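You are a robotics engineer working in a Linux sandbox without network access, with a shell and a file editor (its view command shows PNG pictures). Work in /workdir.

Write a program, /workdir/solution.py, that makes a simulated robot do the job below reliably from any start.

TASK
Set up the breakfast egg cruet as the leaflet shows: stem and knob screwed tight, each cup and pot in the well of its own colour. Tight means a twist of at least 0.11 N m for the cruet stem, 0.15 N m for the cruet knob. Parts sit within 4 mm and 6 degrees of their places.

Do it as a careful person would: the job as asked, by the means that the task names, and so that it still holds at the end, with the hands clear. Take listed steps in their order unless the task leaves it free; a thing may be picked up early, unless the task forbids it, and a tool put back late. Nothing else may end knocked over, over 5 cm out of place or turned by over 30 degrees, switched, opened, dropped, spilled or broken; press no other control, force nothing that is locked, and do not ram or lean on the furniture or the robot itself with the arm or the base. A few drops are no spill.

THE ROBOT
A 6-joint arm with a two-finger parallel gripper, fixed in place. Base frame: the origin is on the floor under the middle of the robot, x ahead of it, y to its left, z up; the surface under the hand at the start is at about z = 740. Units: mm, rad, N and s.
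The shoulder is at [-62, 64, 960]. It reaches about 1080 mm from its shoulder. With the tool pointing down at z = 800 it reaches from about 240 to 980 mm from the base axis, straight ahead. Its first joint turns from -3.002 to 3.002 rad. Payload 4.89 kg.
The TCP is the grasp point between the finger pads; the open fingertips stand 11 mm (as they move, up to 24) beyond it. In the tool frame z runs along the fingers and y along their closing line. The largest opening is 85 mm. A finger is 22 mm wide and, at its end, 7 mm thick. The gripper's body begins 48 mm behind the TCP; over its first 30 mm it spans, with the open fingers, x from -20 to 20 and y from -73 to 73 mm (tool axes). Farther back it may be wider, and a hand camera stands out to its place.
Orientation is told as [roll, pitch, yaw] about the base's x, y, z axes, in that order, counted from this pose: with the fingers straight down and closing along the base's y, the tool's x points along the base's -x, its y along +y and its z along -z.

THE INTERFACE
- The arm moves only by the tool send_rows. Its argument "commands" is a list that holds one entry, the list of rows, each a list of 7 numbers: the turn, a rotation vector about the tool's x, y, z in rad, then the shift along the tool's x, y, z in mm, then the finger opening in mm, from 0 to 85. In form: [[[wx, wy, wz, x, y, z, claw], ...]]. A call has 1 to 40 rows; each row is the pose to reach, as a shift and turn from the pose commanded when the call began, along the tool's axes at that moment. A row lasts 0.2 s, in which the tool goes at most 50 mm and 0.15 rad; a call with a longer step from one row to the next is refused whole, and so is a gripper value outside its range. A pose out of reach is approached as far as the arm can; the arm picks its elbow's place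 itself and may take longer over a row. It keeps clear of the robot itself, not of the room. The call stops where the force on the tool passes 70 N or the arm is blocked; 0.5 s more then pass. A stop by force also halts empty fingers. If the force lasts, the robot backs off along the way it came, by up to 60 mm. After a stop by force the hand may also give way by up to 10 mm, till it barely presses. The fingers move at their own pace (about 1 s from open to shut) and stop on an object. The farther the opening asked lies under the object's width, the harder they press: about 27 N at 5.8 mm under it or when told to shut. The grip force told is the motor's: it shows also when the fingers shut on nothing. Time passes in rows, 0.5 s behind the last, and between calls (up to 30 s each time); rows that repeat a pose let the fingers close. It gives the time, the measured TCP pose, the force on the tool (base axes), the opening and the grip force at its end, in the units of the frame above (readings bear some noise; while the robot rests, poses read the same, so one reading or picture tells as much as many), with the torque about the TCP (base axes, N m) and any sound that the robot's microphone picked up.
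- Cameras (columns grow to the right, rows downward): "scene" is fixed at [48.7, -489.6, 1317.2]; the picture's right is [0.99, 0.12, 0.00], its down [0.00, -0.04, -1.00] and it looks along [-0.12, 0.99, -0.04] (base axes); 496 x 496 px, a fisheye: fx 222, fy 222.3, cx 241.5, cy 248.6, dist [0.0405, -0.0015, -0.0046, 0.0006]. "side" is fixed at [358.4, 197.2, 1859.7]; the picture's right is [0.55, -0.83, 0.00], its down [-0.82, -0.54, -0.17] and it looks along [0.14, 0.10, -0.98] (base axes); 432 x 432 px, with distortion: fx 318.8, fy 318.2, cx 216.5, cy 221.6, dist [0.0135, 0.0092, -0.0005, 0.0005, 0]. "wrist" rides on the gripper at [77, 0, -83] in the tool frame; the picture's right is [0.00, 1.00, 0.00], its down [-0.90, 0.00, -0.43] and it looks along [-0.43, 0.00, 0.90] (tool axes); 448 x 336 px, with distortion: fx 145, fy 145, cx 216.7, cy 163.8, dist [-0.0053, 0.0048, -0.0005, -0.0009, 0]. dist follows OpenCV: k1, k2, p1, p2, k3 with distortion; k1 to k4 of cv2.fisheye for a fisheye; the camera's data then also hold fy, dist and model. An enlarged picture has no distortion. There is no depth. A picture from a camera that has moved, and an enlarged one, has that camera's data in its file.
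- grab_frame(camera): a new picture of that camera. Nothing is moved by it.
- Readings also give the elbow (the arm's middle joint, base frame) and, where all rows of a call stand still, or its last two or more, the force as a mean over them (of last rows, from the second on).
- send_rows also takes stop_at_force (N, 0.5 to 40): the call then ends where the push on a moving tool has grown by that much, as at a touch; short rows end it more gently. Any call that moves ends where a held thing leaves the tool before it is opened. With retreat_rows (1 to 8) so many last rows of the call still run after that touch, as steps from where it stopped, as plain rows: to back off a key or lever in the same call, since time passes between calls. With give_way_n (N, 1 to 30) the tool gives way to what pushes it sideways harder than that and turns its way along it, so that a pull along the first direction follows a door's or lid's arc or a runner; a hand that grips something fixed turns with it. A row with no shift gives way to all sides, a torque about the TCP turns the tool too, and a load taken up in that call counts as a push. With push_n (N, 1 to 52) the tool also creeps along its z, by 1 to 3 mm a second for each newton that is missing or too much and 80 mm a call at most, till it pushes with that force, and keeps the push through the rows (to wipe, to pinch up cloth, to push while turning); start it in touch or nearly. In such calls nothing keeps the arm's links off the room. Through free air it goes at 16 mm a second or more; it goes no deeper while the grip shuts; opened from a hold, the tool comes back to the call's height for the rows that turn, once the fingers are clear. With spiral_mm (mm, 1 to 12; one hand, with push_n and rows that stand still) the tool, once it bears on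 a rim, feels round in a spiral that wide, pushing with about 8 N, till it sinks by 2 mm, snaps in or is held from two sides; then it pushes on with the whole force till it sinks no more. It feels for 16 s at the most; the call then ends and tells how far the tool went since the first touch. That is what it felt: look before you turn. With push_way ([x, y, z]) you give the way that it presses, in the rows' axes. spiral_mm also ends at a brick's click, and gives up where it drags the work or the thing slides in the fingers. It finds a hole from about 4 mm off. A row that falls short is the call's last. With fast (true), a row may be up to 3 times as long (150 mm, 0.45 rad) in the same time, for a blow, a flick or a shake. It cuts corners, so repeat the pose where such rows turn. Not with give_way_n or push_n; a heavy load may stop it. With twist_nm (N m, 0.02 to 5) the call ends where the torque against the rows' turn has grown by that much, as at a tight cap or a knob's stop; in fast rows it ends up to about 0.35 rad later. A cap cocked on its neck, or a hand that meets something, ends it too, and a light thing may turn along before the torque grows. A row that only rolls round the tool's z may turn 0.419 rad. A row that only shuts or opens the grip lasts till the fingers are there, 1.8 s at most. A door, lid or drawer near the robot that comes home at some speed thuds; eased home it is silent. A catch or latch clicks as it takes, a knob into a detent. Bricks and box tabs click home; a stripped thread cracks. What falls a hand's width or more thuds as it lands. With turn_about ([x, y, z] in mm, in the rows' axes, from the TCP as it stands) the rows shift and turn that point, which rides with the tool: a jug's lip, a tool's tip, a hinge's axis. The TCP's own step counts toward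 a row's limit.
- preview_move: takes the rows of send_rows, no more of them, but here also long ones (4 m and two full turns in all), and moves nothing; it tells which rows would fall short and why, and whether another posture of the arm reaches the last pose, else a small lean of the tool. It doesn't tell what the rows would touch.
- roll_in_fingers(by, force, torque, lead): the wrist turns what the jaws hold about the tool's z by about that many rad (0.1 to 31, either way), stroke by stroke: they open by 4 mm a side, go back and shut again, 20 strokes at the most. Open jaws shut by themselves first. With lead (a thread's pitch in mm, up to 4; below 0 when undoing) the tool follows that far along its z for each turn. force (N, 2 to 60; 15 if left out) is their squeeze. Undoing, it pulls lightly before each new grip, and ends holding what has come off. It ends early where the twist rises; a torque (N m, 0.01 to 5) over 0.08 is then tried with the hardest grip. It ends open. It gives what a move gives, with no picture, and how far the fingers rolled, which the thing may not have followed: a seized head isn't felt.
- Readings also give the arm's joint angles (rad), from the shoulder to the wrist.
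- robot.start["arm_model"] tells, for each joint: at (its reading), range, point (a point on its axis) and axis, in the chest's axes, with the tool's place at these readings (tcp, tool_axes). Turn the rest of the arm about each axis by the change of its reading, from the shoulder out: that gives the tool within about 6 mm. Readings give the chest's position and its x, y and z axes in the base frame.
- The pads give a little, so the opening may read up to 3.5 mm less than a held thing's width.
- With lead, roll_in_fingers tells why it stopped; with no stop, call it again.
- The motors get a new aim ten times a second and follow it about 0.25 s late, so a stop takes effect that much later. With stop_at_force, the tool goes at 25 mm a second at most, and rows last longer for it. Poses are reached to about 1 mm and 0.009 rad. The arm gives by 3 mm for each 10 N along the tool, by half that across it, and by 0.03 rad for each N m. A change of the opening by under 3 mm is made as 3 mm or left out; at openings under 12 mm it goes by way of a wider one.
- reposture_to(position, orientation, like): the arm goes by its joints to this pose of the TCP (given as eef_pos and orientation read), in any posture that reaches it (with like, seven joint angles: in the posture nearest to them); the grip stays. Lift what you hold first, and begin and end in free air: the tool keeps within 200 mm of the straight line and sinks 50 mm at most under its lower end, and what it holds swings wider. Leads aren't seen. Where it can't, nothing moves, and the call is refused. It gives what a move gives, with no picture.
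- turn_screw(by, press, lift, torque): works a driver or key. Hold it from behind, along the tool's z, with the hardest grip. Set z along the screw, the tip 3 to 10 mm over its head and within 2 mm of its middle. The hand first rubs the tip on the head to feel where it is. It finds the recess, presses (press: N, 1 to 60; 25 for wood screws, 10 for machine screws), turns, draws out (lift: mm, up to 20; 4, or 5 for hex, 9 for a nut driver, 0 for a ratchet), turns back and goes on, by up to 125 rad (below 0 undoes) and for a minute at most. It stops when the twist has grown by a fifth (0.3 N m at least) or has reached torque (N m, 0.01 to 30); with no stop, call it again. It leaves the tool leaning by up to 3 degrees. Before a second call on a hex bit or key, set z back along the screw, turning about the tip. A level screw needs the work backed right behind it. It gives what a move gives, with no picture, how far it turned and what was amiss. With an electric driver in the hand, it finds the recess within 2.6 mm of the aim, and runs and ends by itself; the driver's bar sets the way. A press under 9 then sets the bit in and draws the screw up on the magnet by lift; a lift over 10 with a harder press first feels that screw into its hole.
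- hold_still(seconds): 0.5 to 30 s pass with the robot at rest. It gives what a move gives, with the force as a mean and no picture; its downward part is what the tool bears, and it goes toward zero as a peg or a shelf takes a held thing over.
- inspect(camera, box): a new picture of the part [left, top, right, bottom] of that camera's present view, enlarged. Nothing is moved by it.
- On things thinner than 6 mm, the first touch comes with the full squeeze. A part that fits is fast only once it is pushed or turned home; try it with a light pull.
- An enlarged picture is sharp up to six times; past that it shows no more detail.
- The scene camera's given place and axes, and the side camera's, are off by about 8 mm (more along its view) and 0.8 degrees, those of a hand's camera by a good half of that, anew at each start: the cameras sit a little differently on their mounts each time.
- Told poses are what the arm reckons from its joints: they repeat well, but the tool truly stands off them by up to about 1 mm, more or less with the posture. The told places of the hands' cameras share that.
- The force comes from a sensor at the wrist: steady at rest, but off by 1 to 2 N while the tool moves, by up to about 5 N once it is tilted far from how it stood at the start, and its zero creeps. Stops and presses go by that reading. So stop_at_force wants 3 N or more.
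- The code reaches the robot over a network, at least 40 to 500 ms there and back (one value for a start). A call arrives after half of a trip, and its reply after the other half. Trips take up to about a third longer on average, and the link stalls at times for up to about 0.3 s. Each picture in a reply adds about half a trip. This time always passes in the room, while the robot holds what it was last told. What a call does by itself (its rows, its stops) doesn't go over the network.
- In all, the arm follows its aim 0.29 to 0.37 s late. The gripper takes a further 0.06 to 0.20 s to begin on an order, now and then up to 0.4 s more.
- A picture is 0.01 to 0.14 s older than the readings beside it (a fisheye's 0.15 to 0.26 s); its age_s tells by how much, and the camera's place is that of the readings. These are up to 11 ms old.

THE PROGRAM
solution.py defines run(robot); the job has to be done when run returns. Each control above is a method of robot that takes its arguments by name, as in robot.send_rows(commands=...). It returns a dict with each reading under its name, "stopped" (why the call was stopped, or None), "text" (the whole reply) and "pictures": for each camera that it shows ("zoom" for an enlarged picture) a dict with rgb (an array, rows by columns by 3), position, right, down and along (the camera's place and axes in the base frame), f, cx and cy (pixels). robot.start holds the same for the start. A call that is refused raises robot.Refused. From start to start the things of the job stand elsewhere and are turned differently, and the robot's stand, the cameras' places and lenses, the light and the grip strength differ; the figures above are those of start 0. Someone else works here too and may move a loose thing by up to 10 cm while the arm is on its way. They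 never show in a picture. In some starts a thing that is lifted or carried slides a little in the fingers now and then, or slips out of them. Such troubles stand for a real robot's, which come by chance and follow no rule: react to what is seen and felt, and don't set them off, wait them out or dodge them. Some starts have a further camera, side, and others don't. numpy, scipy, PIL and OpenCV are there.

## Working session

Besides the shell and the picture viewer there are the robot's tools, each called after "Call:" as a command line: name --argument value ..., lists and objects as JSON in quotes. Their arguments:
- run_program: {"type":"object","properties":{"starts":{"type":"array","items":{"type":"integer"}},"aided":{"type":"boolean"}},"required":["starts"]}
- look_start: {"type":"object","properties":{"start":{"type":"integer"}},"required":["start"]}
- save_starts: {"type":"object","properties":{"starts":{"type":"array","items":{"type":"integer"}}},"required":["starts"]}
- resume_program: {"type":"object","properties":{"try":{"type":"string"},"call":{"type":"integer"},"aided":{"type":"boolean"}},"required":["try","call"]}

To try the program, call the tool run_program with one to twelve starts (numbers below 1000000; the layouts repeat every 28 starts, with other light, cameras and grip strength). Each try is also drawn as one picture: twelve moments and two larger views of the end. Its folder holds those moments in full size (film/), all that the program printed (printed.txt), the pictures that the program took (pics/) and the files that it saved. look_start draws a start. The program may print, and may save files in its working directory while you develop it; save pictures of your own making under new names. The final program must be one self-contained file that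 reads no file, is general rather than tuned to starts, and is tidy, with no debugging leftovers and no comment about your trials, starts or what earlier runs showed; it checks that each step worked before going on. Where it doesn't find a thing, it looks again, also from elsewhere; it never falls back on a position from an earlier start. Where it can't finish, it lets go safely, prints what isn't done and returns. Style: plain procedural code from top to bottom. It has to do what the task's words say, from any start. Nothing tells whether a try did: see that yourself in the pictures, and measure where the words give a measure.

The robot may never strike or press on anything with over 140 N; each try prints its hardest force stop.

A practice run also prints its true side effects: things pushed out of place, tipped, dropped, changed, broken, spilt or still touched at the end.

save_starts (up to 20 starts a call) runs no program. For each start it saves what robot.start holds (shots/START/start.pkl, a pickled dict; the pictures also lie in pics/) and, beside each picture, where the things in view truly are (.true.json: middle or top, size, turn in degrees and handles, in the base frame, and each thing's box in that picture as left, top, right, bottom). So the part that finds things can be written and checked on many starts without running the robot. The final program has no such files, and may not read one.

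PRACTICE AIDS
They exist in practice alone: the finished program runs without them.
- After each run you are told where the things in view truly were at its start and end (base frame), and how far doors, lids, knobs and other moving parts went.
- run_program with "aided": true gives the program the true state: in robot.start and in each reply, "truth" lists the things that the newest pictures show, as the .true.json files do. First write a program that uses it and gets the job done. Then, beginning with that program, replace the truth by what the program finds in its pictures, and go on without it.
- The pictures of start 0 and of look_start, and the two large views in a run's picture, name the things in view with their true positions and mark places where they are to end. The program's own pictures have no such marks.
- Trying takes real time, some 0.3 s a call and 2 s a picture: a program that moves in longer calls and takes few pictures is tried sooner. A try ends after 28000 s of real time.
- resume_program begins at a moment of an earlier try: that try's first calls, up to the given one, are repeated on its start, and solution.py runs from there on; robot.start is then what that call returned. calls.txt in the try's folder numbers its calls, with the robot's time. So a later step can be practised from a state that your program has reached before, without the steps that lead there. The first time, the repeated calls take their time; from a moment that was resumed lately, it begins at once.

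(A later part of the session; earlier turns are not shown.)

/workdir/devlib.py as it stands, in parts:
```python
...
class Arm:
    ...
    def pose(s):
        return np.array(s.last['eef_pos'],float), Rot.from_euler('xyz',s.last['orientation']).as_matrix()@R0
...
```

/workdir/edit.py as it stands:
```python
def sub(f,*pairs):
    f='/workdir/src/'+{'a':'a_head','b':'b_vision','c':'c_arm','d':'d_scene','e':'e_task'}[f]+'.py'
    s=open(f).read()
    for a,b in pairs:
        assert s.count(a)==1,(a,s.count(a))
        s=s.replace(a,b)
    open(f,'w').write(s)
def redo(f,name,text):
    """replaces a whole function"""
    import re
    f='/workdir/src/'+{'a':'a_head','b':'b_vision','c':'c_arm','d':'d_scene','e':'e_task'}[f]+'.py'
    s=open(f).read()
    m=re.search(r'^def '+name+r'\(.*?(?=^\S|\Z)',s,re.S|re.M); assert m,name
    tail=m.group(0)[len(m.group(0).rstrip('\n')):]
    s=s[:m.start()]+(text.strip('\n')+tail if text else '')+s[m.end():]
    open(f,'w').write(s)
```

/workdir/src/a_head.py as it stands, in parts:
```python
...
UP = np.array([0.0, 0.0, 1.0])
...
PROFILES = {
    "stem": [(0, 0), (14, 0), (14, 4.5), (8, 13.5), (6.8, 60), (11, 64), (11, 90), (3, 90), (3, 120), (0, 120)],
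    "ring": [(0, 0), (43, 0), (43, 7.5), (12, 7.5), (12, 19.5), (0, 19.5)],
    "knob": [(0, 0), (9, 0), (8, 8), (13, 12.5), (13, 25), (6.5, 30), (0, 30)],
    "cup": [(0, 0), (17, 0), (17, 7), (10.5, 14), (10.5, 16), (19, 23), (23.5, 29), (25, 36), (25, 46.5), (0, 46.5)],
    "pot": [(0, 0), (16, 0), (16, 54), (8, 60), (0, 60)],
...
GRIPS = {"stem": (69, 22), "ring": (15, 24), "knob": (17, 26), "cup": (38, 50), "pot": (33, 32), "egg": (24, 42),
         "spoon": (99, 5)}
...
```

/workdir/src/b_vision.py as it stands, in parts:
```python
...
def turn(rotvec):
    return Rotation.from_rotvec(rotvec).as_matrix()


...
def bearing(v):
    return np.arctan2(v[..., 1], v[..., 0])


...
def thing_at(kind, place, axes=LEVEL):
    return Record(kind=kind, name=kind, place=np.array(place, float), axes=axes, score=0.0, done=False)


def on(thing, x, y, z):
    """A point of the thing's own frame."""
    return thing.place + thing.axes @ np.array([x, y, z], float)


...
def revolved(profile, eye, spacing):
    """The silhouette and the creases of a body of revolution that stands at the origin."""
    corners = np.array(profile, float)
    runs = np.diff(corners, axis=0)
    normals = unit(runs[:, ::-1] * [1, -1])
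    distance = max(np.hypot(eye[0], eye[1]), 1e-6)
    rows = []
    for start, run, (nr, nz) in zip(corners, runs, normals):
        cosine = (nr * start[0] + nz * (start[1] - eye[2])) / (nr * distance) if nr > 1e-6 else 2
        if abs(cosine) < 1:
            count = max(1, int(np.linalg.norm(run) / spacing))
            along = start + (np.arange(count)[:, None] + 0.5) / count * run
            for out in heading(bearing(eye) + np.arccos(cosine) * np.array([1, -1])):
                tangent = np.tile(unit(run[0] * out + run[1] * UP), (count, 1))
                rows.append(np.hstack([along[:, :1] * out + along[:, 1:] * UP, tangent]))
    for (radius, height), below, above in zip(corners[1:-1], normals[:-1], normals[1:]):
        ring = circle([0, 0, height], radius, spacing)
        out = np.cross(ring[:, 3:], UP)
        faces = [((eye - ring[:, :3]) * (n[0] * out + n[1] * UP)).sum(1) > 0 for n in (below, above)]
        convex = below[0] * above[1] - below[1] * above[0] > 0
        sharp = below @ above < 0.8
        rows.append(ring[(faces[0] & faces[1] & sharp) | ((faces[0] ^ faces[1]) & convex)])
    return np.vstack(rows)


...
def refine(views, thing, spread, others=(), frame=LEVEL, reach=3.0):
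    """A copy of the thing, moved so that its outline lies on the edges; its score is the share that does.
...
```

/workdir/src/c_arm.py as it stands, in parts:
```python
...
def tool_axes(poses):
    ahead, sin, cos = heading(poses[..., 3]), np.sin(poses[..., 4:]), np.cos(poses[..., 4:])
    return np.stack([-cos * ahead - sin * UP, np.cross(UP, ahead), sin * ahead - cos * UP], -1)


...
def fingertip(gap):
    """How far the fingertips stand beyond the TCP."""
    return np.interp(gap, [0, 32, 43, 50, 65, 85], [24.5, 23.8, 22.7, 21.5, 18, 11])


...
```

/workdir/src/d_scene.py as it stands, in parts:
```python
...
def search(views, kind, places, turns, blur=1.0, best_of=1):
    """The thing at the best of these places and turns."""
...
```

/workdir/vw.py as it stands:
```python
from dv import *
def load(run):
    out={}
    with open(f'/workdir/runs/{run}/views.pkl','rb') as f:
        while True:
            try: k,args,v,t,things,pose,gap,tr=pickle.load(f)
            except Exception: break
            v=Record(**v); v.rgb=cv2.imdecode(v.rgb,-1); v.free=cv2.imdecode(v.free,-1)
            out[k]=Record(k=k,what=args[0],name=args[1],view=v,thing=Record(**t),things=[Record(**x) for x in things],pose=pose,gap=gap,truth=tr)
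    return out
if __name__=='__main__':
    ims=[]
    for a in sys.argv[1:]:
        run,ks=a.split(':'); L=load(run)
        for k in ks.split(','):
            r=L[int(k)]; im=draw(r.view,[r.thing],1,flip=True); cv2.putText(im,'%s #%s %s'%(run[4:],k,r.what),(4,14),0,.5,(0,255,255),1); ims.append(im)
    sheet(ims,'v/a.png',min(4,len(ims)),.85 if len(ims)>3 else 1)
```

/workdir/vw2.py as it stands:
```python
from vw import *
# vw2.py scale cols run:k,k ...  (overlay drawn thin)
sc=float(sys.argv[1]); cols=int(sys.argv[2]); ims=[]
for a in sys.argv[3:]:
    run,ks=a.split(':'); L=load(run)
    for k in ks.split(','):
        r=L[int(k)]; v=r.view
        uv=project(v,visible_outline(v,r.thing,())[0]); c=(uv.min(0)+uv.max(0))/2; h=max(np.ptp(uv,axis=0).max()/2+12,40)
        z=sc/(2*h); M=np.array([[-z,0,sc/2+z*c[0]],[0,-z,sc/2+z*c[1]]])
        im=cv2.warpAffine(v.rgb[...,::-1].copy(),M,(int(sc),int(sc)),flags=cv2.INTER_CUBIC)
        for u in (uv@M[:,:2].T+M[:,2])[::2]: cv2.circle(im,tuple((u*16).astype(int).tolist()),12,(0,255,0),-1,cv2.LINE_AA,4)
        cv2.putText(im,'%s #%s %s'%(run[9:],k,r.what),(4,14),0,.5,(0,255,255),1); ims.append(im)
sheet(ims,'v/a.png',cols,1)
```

View /workdir/v/a.png

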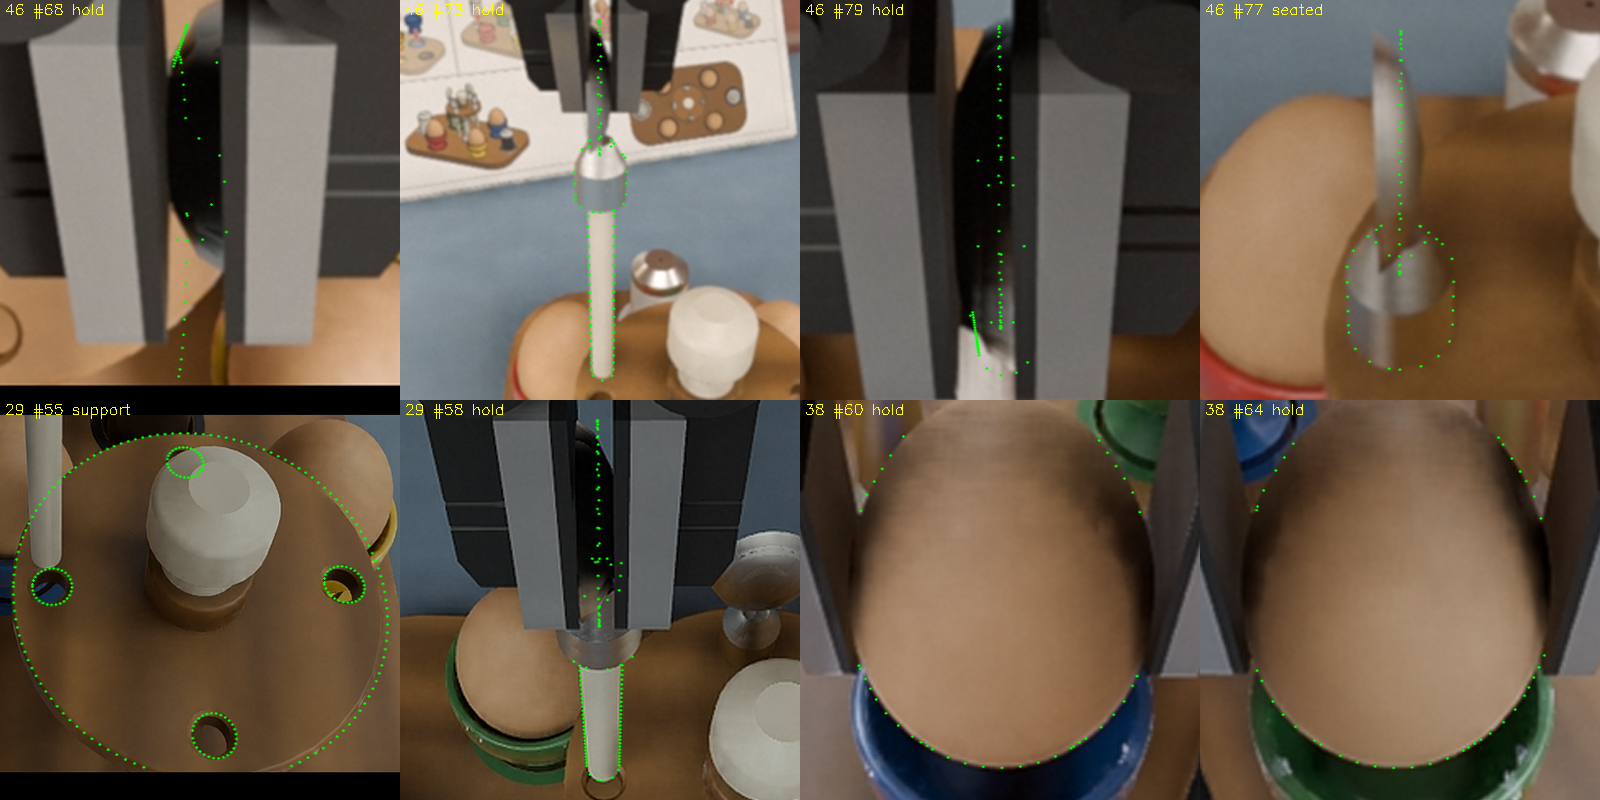

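```bash
cd /workdir && cat > t12.py <<'E'
from vw import *
import collections
HALF={"spoon":58,"cup":23,"ring":10,"egg":27.7,"pot":30}
res=collections.defaultdict(list)
for d in sorted(glob.glob('runs/017*')):
    run=d.split('/')[-1]; L=load(run); prev=None
    for r in L.values():
        if r.what!='hold': 
            if r.what in('confirm',): prev=None
            continue
        k=r.thing.kind
        if prev==k and k!='spoon': continue
        prev=k
        h,w=GRIPS[k]; lean=r.pose[4]
        if k=='spoon' and lean<-0.05: continue
        pad=np.array([np.clip(20*lean,-7,7),0,fingertip(w)-5])
        frame=tool_axes(np.r_[0,0,0,r.pose[3],0])
        part=thing_at(k,r.pose[:3]+tool_axes(r.pose)@pad-h*UP,turn(bearing(r.thing.axes[:,0])*UP))
        T=[t for t in r.truth if t['name'].endswith(k)]
        if k in HALF and T:
            mid=on(part,0,0,HALF[k]); t=min(T,key=lambda t:np.linalg.norm(mid-t['centre'])); true=(t['centre']-mid)@frame
        else: true=np.zeros(3)
        zs=np.arange(-4,16,0.5)
        s=search([r.view],k,part.place-zs[:,None]*UP,[part.axes],1.5)
        a=refine([r.view],s,[0.02,1 if k=='spoon' else 0.3,1.5,0.01*(k=='spoon'),0,0],frame=frame,reach=2.5)
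        b=refine([r.view],part,[1.5,1 if k=='spoon' else 0.3,0.02,0.01*(k=='spoon'),0,0],frame=frame,reach=2.5)
        res[k].append(np.r_[int(run[9:]),r.k,np.degrees(lean),true[[0,2]],((s.place-part.place)@frame)[2],s.score,((a.place-part.place)@frame)[2],a.score,((b.place-part.place)@frame)[0],b.score])
for k,v in res.items():
    v=np.array(v); print(k,len(v)); print(' mean',v[:,2:].mean(0),'\n std',v[:,2:].std(0))
    if k in('stem','knob','ring'): print(v)
    else: print(v[(np.abs(v[:,7]-v[:,4])>1.5)|(v[:,8]<0.5)|(abs(v[:,4])>2.5)])
E
python3 t12.py
```

```text
stem 13
 mean [ 0.59  0.    0.   -0.23  0.52 -0.14  0.72 -0.28  0.71] 
 std [2.15 0.   0.   1.65 0.07 1.35 0.09 0.48 0.11]
[[29.    2.    0.11  0.    0.    0.    0.56 -0.3   0.79 -0.16  0.77]
 [30.    2.    0.    0.    0.    0.5   0.47  0.89  0.66  0.49  0.68]
 [31.    2.   -0.17  0.    0.    0.    0.65 -0.49  0.75 -0.84  0.8 ]
 [33.    2.    0.29  0.    0.    2.5   0.64  2.34  0.78  0.03  0.77]
 [34.    2.    0.23  0.    0.   -4.    0.41 -2.31  0.83 -1.27  0.81]
 [36.    2.   -0.23  0.    0.   -1.5   0.57 -1.4   0.63 -0.36  0.7 ]
 [38.    2.    8.02  0.    0.    1.    0.45  1.33  0.62 -0.85  0.54]
 [38.    4.   -0.23  0.    0.    0.5   0.57  0.64  0.8   0.34  0.81]
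 [39.    2.    0.11  0.    0.    0.5   0.52  0.14  0.74 -0.06  0.75]
 [42.    2.   -0.23  0.    0.   -1.    0.47 -0.64  0.77 -0.19  0.77]
 [45.    2.    0.17  0.    0.   -2.5   0.46 -2.51  0.5  -0.29  0.41]
 [46.    2.    0.    0.    0.    1.5   0.54  1.    0.7   0.05  0.7 ]
 [50.    2.   -0.4   0.    0.   -0.5   0.48 -0.55  0.81 -0.58  0.77]]
ring 12
 mean [ 7.42  0.19 -0.48  0.29  0.53  0.12  0.69 -0.1   0.7 ] 
 std [21.35  0.56  0.44  0.72  0.1   0.78  0.09  0.53  0.08]
[[ 29.     6.    -0.     0.11  -0.27  -0.5    0.58  -0.65   0.57  -0.68   0.78]
 [ 30.     6.    19.77   1.33  -0.59   0.5    0.52   0.13   0.76   0.07   0.77]
 [ 31.     6.     8.02   0.32  -0.18   0.     0.52   0.15   0.65  -0.07   0.63]
 [ 33.     6.    32.49   1.04  -0.27  -0.5    0.67  -0.39   0.84  -0.39   0.81]
 [ 34.     6.    -0.17  -0.39  -0.68   1.5    0.55   1.33   0.74   0.68   0.74]
 [ 36.    14.    40.11   0.3   -0.42  -0.5    0.65  -0.75   0.63  -0.8    0.71]
 [ 38.     8.   -48.42  -0.29  -0.43   0.5    0.38   1.     0.63  -0.41   0.59]
 [ 38.    28.     0.69   0.09  -1.38  -0.5    0.41  -0.42   0.71  -0.1    0.69]
 [ 39.     6.    -0.29   0.01  -1.28   1.     0.45   0.46   0.65   0.44   0.68]
 [ 42.     6.    16.56  -0.15  -0.34   0.     0.41  -1.03   0.51  -0.76   0.64]
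 [ 45.    11.     0.4   -0.72  -0.28   0.5    0.51   0.26   0.79  -0.02   0.8 ]
 [ 46.     6.    19.82   0.67   0.3    1.5    0.69   1.4    0.76   0.88   0.54]]
knob 15
 mean [ 3.11  0.    0.   -0.47  0.42 -0.37  0.49 -0.24  0.47] 
 std [6.28 0.   0.   1.12 0.09 1.03 0.1  0.81 0.09]
[[29.   10.    0.11  0.    0.    0.5   0.43  0.79  0.5   0.52  0.49]
 [30.   10.    0.29  0.    0.   -2.    0.42 -1.86  0.44 -1.67  0.43]
 [31.   10.    0.52  0.    0.   -1.    0.42 -0.98  0.53 -0.9   0.48]
 [33.   10.   -0.11  0.    0.    0.    0.4   0.74  0.53  0.43  0.44]
 [34.   10.   -0.17  0.    0.   -2.5   0.37 -2.3   0.43 -1.63  0.38]
 [36.   20.   -0.    0.    0.   -2.    0.4  -1.62  0.48 -1.01  0.39]
 [38.   32.    0.29  0.    0.    1.5   0.37  0.97  0.36  0.98  0.51]
 [39.   10.   16.1   0.    0.    0.5   0.63  0.49  0.67  0.53  0.7 ]
 [39.   12.    0.29  0.    0.    1.    0.32  0.85  0.41  0.76  0.43]
 [42.   10.    8.08  0.    0.   -1.    0.51 -0.99  0.63 -0.6   0.47]
 [42.   12.    0.23  0.    0.   -1.    0.36 -0.95  0.47 -0.72  0.49]
 [45.   15.   -0.    0.    0.   -0.5   0.42 -0.48  0.49 -0.28  0.47]
 [46.   10.    0.11  0.    0.   -0.5   0.4  -0.28  0.35 -0.12  0.36]
 [50.   12.   20.28  0.    0.    0.5   0.62  0.39  0.7   0.35  0.63]
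 [50.   14.    0.57  0.    0.   -0.5   0.29 -0.3   0.43 -0.22  0.46]]
cup 48
 mean [ 2.78 -0.69 -0.48 -0.46  0.54 -0.55  0.55 -0.44  0.55] 
 std [4.97 0.67 0.94 1.68 0.07 1.58 0.06 0.62 0.07]
[[ 29.    18.     4.07  -0.43  -0.76  -2.5    0.57  -2.45   0.58  -0.76   0.63]
 [ 29.    22.     4.07  -0.22   4.84   5.     0.54   4.83   0.58   0.59   0.3 ]
 [ 30.    16.     4.01  -0.37  -1.56  -0.5    0.54  -0.08   0.49  -0.67   0.57]
 [ 31.    24.     3.5   -0.11  -0.04   1.     0.54   1.11   0.47   0.14   0.49]
 [ 33.    20.     4.41  -0.03  -0.47  -3.     0.62  -3.13   0.55  -1.15   0.6 ]
 [ 34.    18.     7.68  -2.87  -1.31  -3.     0.55  -3.35   0.5   -1.85   0.62]
 [ 34.    26.     4.01  -2.04  -0.46  -4.     0.56  -4.39   0.61  -2.1    0.58]
 [ 36.    24.     4.13  -0.96  -0.56  -1.     0.58  -0.97   0.43   0.05   0.45]
 [ 36.    28.   -24.06  -0.58  -0.22   3.     0.59   2.03   0.52   0.82   0.57]
 [ 36.    32.     3.78  -1.55   0.15   0.5    0.49   0.47   0.43  -0.99   0.42]
 [ 36.    36.     4.41  -0.51  -0.17  -0.5    0.46  -0.48   0.42  -1.16   0.5 ]
 [ 38.    36.     4.01  -0.34  -0.86   0.5    0.59   0.44   0.46  -0.57   0.59]
 [ 38.    48.     3.78  -1.44  -0.95   0.5    0.54  -0.05   0.46  -0.14   0.47]
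 [ 39.    16.     4.01  -1.19  -0.96  -2.5    0.43  -2.25   0.5   -1.02   0.53]
 [ 39.    20.     4.3   -1.12  -0.97   0.     0.56  -0.08   0.47  -0.56   0.55]
 [ 39.    24.     4.01  -0.75  -0.66  -2.5    0.47  -2.21   0.55  -1.19   0.5 ]
 [ 39.    28.     4.18  -0.2   -0.76   0.5    0.54   0.9    0.49  -0.2    0.52]
 [ 42.    16.     4.47  -0.93  -1.07  -3.     0.47  -3.34   0.54  -1.27   0.57]
 [ 45.    27.     4.18  -2.09  -1.26  -3.     0.66  -3.13   0.67  -1.36   0.6 ]
 [ 45.    31.     4.18  -1.36   0.24  -1.     0.5   -1.79   0.58  -0.94   0.57]]
pot 24
 mean [0.27 0.28 0.13 3.85 0.5  3.76 0.68 0.25 0.69] 
 std [8.73 0.83 0.41 4.74 0.1  4.89 0.11 0.44 0.09]
[[ 29.    30.     0.11   1.75  -0.     1.5    0.64   2.19   0.7    0.95   0.74]
 [ 33.    37.     0.17   0.95  -0.     8.     0.6    7.6    0.64   0.52   0.65]
 [ 34.    30.     0.17  -0.06   0.4    2.     0.61   1.91   0.83   0.8    0.77]
 [ 38.    52.     0.63  -0.2    0.1   13.5    0.54  14.85   0.47  -0.24   0.71]
 [ 39.    32.     0.23  -0.2   -0.    15.5    0.53  15.86   0.57  -0.54   0.72]
 [ 42.    32.   -31.4   -0.8    0.21   6.5    0.35   6.5    0.88  -0.08   0.92]
 [ 45.    39.     8.08  -0.61   0.79  14.5    0.42  14.72   0.47   0.09   0.68]
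 [ 46.    44.    -0.11   0.45  -0.1    6.5    0.53   5.98   0.65   0.02   0.68]
 [ 46.    48.    -0.11   1.02  -0.     2.     0.38   1.95   0.71   0.78   0.73]
 [ 50.    34.     0.17   0.48   0.3    9.     0.57   7.85   0.62   0.52   0.76]]
egg 48
 mean [ 4.03 -0.47  0.26  4.74  0.66  4.46  0.72  0.36  0.82] 
 std [10.17  0.78  0.51  6.    0.08  6.39  0.2   0.7   0.12]
[[30.   44.   -0.29  0.96  1.1   4.5   0.74  3.36  0.74  1.4   0.72]
 [31.   52.   -0.06  0.3   0.5   3.5   0.69  2.44  0.72  1.21  0.71]
 [33.   45.   -0.23  0.49  0.5   1.5   0.62  2.94  0.79  1.36  0.76]
 [33.   53.   -0.23  1.24 -0.2   4.5   0.69  2.79  0.76  1.15  0.77]
 [34.   38.   -0.   -0.72 -0.1  -2.5   0.5  -1.86  0.76 -1.19  0.94]
 [34.   46.    7.79 -1.47 -0.8  15.5   0.63 15.28  0.3  -0.07  0.83]
 [36.   48.    0.11 -1.57 -0.   -0.5   0.7  -0.37  0.47 -0.67  0.72]
 [38.   60.    0.4   0.45 -0.    1.5   0.54  1.99  0.94  1.02  0.78]
 [39.   48.   -0.17 -0.53 -0.5   4.    0.68  1.81  0.74  0.84  0.89]
 [42.   40.   -0.4   0.02 -0.2   2.5   0.59  2.29  0.94  1.04  0.88]
 [42.   44.    0.11 -1.1   0.3  15.5   0.68 15.75  0.29  0.35  0.77]
 [42.   48.    0.11  0.33  0.1  15.5   0.66 15.41  0.3   0.07  0.93]
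 [42.   52.   -0.   -0.87 -0.1  15.5   0.8  16.52  0.5  -0.1   0.89]
 [45.   51.    0.57 -0.42  0.2  15.5   0.56 15.    0.32 -0.66  0.86]
 [46.   52.    0.29  0.01  0.5   5.    0.68  2.13  0.96  0.83  0.96]
 [46.   56.   -0.11  0.77  0.8   5.    0.55  4.12  0.81  1.75  0.86]
 [46.   60.    0.29 -0.18  0.8  14.5   0.83 16.11  0.51  0.17  0.88]
 [46.   64.    0.23 -1.71 -0.5  15.5   0.66 17.3   0.51 -0.39  0.98]
 [50.   42.    0.52 -1.05 -0.   15.5   0.8  17.05  0.57 -0.43  0.99]
 [50.   46.    0.29 -0.97  0.3  14.5   0.84 14.82  0.58  0.33  0.99]
 [50.   50.    0.   -0.62  0.3  15.5   0.69 15.95  0.33  0.59  0.79]
 [50.   54.    8.02 -0.71 -0.42 15.5   0.74 16.42  0.35  0.17  0.98]]
spoon 24
 mean [ 6.21  0.14 -0.18  0.62  0.56  0.79  0.63 -0.13  0.64] 
 std [9.61 0.55 0.43 2.94 0.09 2.9  0.08 0.6  0.08]
[[29.   64.    0.    1.2  -0.19  3.    0.67  2.23  0.63  0.99  0.64]
 [30.   56.   11.4   0.7  -0.39  0.    0.55  1.43  0.67  0.96  0.66]
 [30.   64.   -0.52  0.01  0.11  3.5   0.47  3.45  0.59  0.15  0.55]
 [33.   61.    0.11 -0.01 -0.09 -2.    0.42 -2.01  0.62 -0.32  0.68]
 [33.   65.   -0.29 -0.3  -0.79 -2.    0.55 -2.69  0.64 -1.43  0.7 ]
 [34.   54.    0.23  1.14 -1.59  1.    0.63  1.63  0.71  0.41  0.71]
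 [34.   62.   -0.11 -0.73  0.21 12.    0.24 12.2   0.55  0.05  0.7 ]
 [36.   68.   16.39 -0.06 -0.12  1.    0.47  0.26  0.43 -0.56  0.43]
 [36.   72.    0.52  0.28  0.81  1.5   0.55  1.63  0.46  0.07  0.43]
 [39.   64.    0.17  0.23 -0.49  2.    0.64  1.57  0.7   0.37  0.67]
 [45.   71.   -0.11 -0.1   0.31  4.5   0.61  4.7   0.63  0.65  0.69]]
```

```bash
cd /workdir && python3 vw2.py 400 4 017_start50:12,14,11 017_start39:10 017_start29:18,17,21,30 017_start42:10,32,12,16
```

```text
(no output)
```

View /workdir/v/a.png

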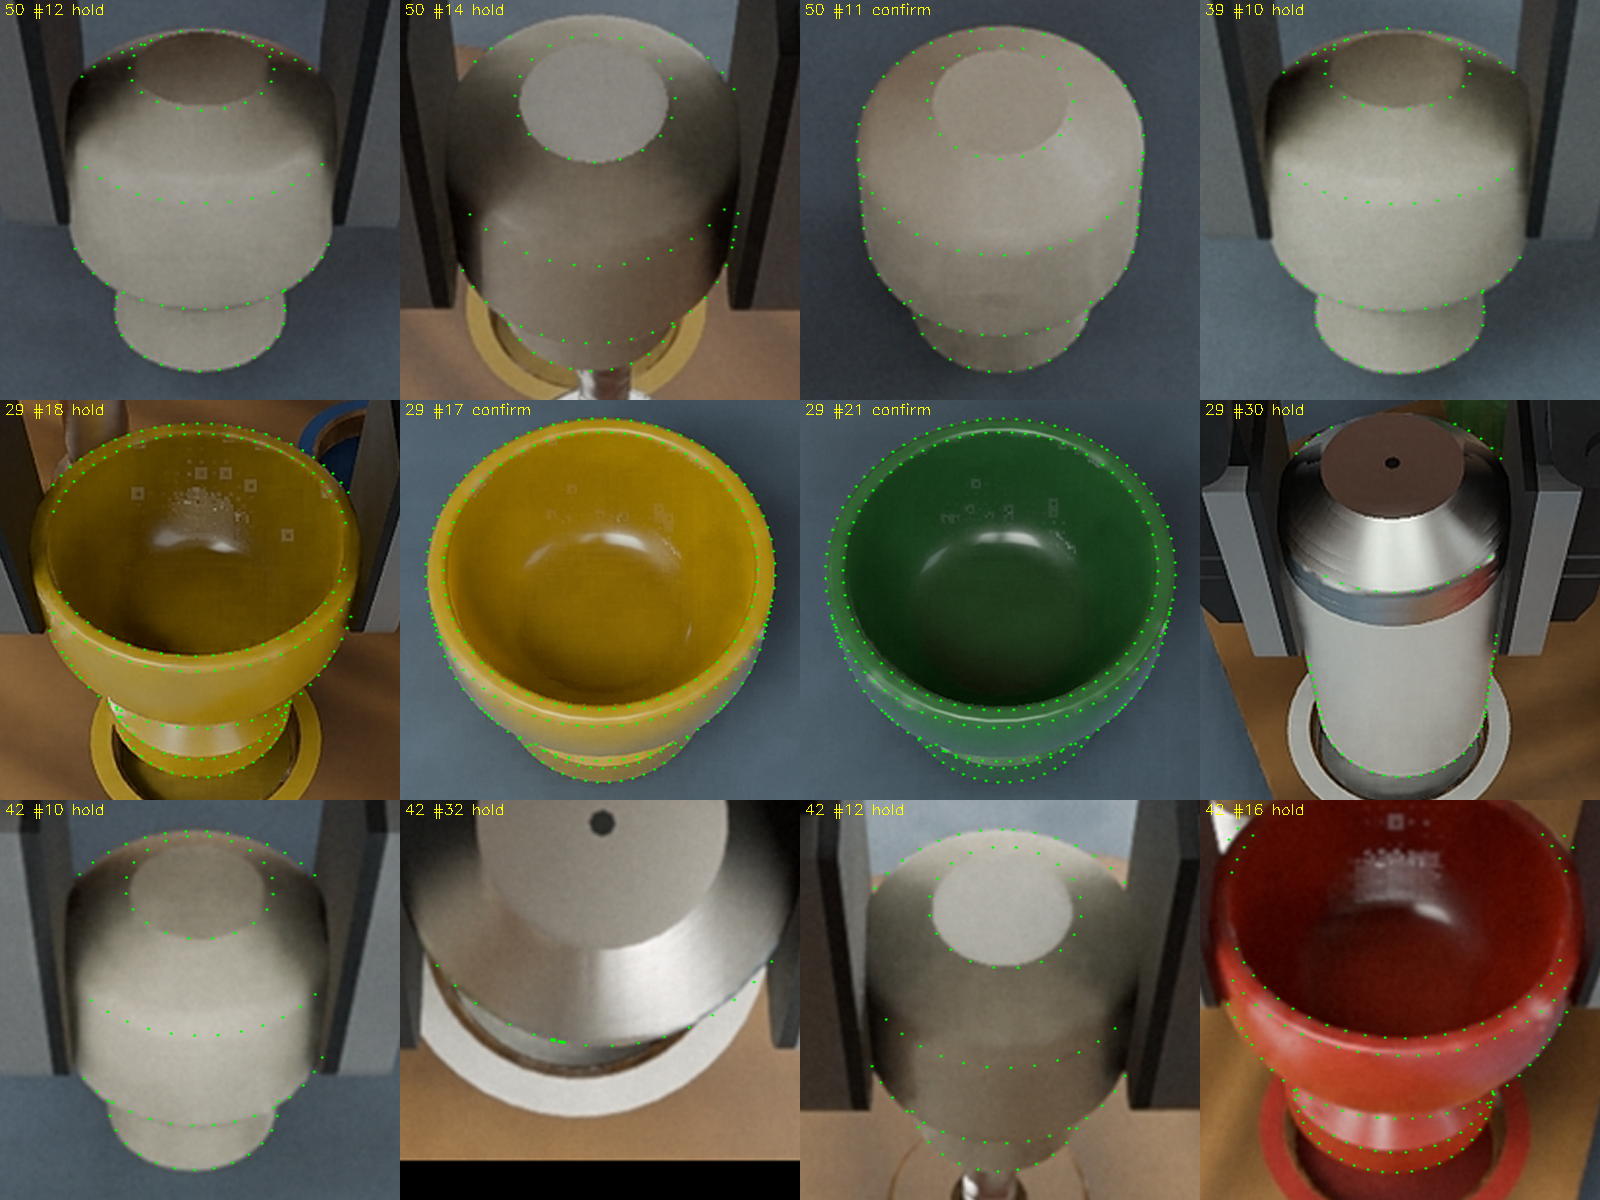

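```bash
cd /workdir && python3 - <<'E'
from edit import *
sub('b',("sharp = below @ above < 0.8","sharp = below @ above < 0.85"))
E
cat > t13.py <<'E'
from vw import *
cv2.setNumThreads(1)
kinds=sys.argv[1:]
R={k:[] for k in kinds}
for d in sorted(glob.glob('runs/017*')):
    for r in load(d.split('/')[-1]).values():
        if r.thing.kind in R and r.what in('hold','confirm') and r.thing.score>0.35 and r.thing.axes[2,2]>0.999: R[r.thing.kind].append(r)
MAKE={
 'knob':(lambda p:[(0,0),(p[0],0),(p[1],8),(13,p[2]),(13,p[3]),(p[4],p[5]),(p[6],30),(0,30)],[9,8,12.5,24,12,26,6]),
 'pot':(lambda p:[(0,0),(p[0],0),(p[1],p[2]),(p[3],60),(0,60)],[16,16,54,9]),
 'cup':(lambda p:[(0,0),(p[0],0),(p[0],p[1]),(p[2],14),(p[2],16),(19,p[3]),(23.5,p[4]),(25,36),(25,p[5]),(p[6],46.5),(0,46.5)],[17,7,10.5,23,29,45,24]),
 'stem':(lambda p:[(0,0),(p[0],0),(p[0],p[1]),(p[2],p[3]),(p[4],60),(11,p[5]),(11,90),(3,90),(3,p[6]),(0,p[6])],[14,4.5,8,13.5,6.8,64,120]),
}
for k in kinds:
    rs=R[k]; rs=rs[::max(1,len(rs)//22)]
    make,p=MAKE[k]; p=np.array(p,float)
    def ev(p,keep=False):
        PROFILES[k]=make(p); s=[]
        for r in rs:
            f=refine([r.view],r.thing,[1,1,0.02 if r.what=='confirm' else 0.5,0,0,0],reach=1.5); s.append(f.score)
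            if keep: r.thing=f
        return np.mean(s)
    old=PROFILES[k]; print(k,len(rs),'old',np.mean([refine([r.view],r.thing,[1,1,0.02 if r.what=='confirm' else 0.5,0,0,0],reach=1.5).score for r in rs]))
    best=ev(p,True); print(best,flush=True)
    for step in (0.8,0.4,0.2):
        for i in range(len(p)):
            for sg in (1,-1):
                moved=False
                while True:
                    q=p.copy(); q[i]+=sg*step; s=ev(q)
                    if s>best+0.003: p,best,moved=q,s,True
                    else: break
                if moved: break
        best=ev(p,True); print(k,step,p,round(best,3),flush=True)
E
(timeout 550 python3 t13.py knob cup > v/t13a.txt &  timeout 550 python3 t13.py pot stem > v/t13b.txt; wait); cat v/t13a.txt v/t13b.txt
```

```text
knob 33 old 0.59816074
0.70972157
knob 0.8 [ 9.   8.  12.5 24.  12.  26.   6. ] 0.712
knob 0.4 [ 9.   8.  12.1 24.  12.  26.   6. ] 0.718
knob 0.2 [ 9.2  8.  11.9 24.  12.  26.   6. ] 0.754
cup 26 old 0.64558357
0.56072706
cup 0.8 [17.   7.8 10.5 23.  29.8 46.6 24. ] 0.65
cup 0.4 [17.   7.8 10.9 23.  29.8 46.2 24. ] 0.677
cup 0.2 [17.2  7.8 10.9 23.  29.8 46.  24. ] 0.69
pot 24 old 0.493968
0.60794884
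pot 0.8 [16.  16.  53.2  9. ] 0.662
pot 0.4 [16.  16.  53.2  9. ] 0.662
pot 0.2 [16.  15.8 53.6  9. ] 0.758
stem 30 old 0.7135916
0.7135916
stem 0.8 [ 14.    4.5   8.   13.5   6.8  64.  119.2] 0.721
stem 0.4 [ 14.    4.5   8.   13.5   6.8  64.  119.2] 0.72
stem 0.2 [ 14.2   4.5   8.   13.5   6.8  64.  119.2] 0.725
```

```bash
cd /workdir && grep -h "lowered ring" runs/017*/log.txt | cut -c1-110 | tr -s ' ' | head -30; for k in stem ring knob cup pot egg spoon; do echo -n "$k: "; grep -h "seated" runs/017*/log.txt | grep " $k <" | python3 -c "
import sys,re,numpy as np
np.set_printoptions(precision=2,suppress=True,linewidth=200)
v=[]
for l in sys.stdin:
    m=re.search(r's ([\d.]+)> \[(.*?)\] ([\d.]+)',l); d=np.array(m[2].split(),float); v.append([float(m[1]),np.hypot(*d[:2]),abs(d[2]),float(m[3])])
v=np.array(v); print('score',np.sort(v[:,0])[[0,1,2,3,4,len(v)//2]],'xy',np.sort(v[:,1])[-3:],'z',np.sort(v[:,2])[-3:],'tilt',np.sort(v[:,3])[-3:])"; done; cat t10.py
```

```text
c96 t294 lowered ring -0.89 [ 0.24 0.1 -0.89 -0. 0. ] [-0.3 -0.1 0.6] 23.50 
c98 t306 lowered ring -0.79 [-0.23 0.04 -0.79 0.01 -0. ] [0.5 0.8 1.8] 23.60 
c94 t296 lowered ring -0.74 [-0.38 0.46 -0.74 0. 0. ] [ 0.5 -0.1 0.9] 24.00 
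c97 t300 lowered ring -0.31 [ 0.06 0.08 -0.31 0. 0. ] [ 0.3 -0.7 1.8] 23.60 
c97 t305 lowered ring -0.69 [-0.26 -0.18 -0.69 -0. 0.01] [ 0.4 -0.3 -0.3] 23.50 
c123 t333 lowered ring 15.61 [-0.22 0.32 15.61 0.01 -0. ] [ 0.1 0.2 -2. ] 24.10 
c132 t346 lowered ring 0.03 [-0.28 0.31 0.03 0. -0. ] [-0.5 0. -0.1] 24.10 
c115 t338 lowered ring 9.04 [ 0.19 -0.13 9.04 0. 0. ] [-1.1 1.3 -1.6] 24.00 
c123 t348 lowered ring 5.83 [ 0.4 -0.11 5.83 0. 0.01] [-1. 0.7 -2.4] 24.00 
c130 t356 lowered ring 28.80 [-0.01 0.4 28.8 0. -0. ] [-1.5 1.6 -1.2] 24.00 
c138 t366 lowered ring 5.47 [ 0. -0.03 5.47 0. 0.01] [-1.9 0.1 -1.1] 24.00 
c145 t375 lowered ring 29.47 [ 0.26 -0.08 29.47 -0. -0. ] [-0.9 1. -1. ] 24.00 
c153 t384 lowered ring 14.17 [-0.55 0.33 14.17 -0. -0. ] [-2.2 0.9 -1.4] 24.00 
c161 t394 lowered ring 20.14 [ 0.33 -0.05 20.14 -0. -0. ] [-1.4 -0.3 -1.6] 24.00 
c172 t405 lowered ring 22.95 [ 0.28 0.78 22.95 -0. -0. ] [-1.6 1.2 -1.6] 24.00 
c179 t417 lowered ring -1.01 [ 0.41 0.1 -1.01 0. -0.01] [-1. 0.1 2.6] 24.00 
c199 t452 lowered ring -0.62 [ 0.05 0.61 -0.62 -0. -0.01] [ 0.8 -0.1 0.8] 23.60 
c95 t316 lowered ring -0.70 [ 0.3 -0.17 -0.7 0. 0. ] [ 0. -0.1 0.9] 23.70 
c97 t305 lowered ring -0.58 [ 0.14 0.01 -0.58 -0. 0.01] [0.6 0.5 0.5] 23.80 
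c112 t332 lowered ring -0.16 [-0.11 0.44 -0.16 0. -0. ] [0.5 0. 0.1] 24.00 
c96 t292 lowered ring -0.69 [ 0.06 0.53 -0.69 -0. -0. ] [-0.6 0.5 1.5] 23.60 
stem: score [0.58 0.66 0.66 0.67 0.69 0.71] xy [1.67 2.21 2.23] z [0.63 0.71 0.74] tilt [0.99 1.04 1.06]
ring: score [0.57 0.59 0.62 0.68 0.68 0.69] xy [0.6  0.61 0.71] z [1.05 1.11 1.3 ] tilt [0.67 0.7  0.73]
knob: score [0.65 0.66 0.66 0.66 0.67 0.69] xy [0.78 1.03 1.21] z [0.46 0.61 0.67] tilt [0.44 0.59 0.9 ]
cup: score [0.57 0.58 0.62 0.66 0.67 0.73] xy [1.53 1.56 1.89] z [2.32 2.43 2.52] tilt [1.51 1.78 2.04]
pot: score [0.64 0.66 0.7  0.71 0.73 0.8 ] xy [1.13 1.27 1.62] z [1.78 1.79 1.83] tilt [0.98 1.05 1.08]
egg: score [0.47 0.48 0.52 0.57 0.84 0.93] xy [1.15 1.15 1.31] z [0.88 0.92 1.05] tilt [1.39 1.74 2.15]
spoon: score [0.24 0.3  0.32 0.34 0.34 0.41] xy [1.74 1.78 2.06] z [0.38 0.46 0.46] tilt [1.3  1.31 1.37]
from dv import *
import dv
# plans of all grips on the surveyed layouts
for s in map(int,sys.argv[1:]):
    things=[Record(**t) for t in pickle.load(open(f'v/things{s}.pkl','rb'))]; t0=time.time()
    base,leaf,rack,tray=things[:4]
    if rack.axes[:,1]@(rack.place-SHOULDER)<0: rack.axes=turn(np.pi*UP)@rack.axes
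    parts=[]; pool=things[4:]
    for k,c in PARTS:
        p=[t for t in pool if t.kind==k and t.colour==c][0]; pool=[t for t in pool if t is not p]; parts.append(p)
    for h in RACK_HOLES:
        p=Record(**vars(thing_at('spoon',on(rack,*h,14),rack.axes)),colour='steel'); parts.append(p); things.append(p)
    job=Record(parts=parts,things=things,base=base,rack=rack,held=None,opening=85,pose=np.r_[base.place[:2],1150,bearing(base.place),0],wells=dict(zip(('red','yellow','green','blue','white','black'),CUP_WELLS+POT_WELLS)),footprints=[t.place[:2] for t in things])
    assign_seats(job); out=[]
    for p in parts:
      if p.seat is None: assign_holes(job)
      for rep in range(2):
        try:
            job.opening=GRIPS[p.kind][1]+18
            g=best_pose(job,*rate_grips(job,p),False); route(job,backed(g,75),())
            c1=min(clearance(job,np.array([g,backed(g,35),backed(g,75)]),job.opening,[p]))
            job.pose=g; job.axes=tool_axes(g); take_hold(job,p,p); job.opening=0
            def goto(q): job.pose=q; job.axes=tool_axes(q); p.place,p.axes=q[:3]+job.axes@job.hold.place,job.axes@job.hold.axes
            goto(shifted(g,(85 if p.kind=="spoon" else 25)*UP)); job.opening=GRIPS[p.kind][1]
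            stage=p.kind in THREADED and abs(g[4])>.03
            site=free_site(job,p) if stage else site_of(p)
            q=plan_seating(job,site,not stage,0); q8=shifted(q,8*UP*(p.kind=="spoon")); r=np.array(route(job,shifted(q,((0 if stage else SEATS[p.kind][0])+12)*UP),()))
            c2=min(clearance(job,np.array([q8,backed(q8,35),backed(q8,75)]),job.opening+10,[p.support] if p.kind=='egg' else []))
            goto(q); job.held=None; job.pose=backed(q,75); p.done=not stage
            if p.kind=='stem': p.axes=base.axes
            if abs(g[4])>.3 or min(c1,c2)<7 or stage: out.append('%s %.0f° %.0f/%.0f'%(p.kind,np.degrees(g[4]),c1,c2))
            if not stage: break
        except Stuck as e: out.append('STUCK %s'%e); job.held=None; st=site_of(p); p.place,p.axes=st.place,st.axes; break
    print(s,' | '.join(out),'%.0fs'%(time.time()-t0),flush=True)
```

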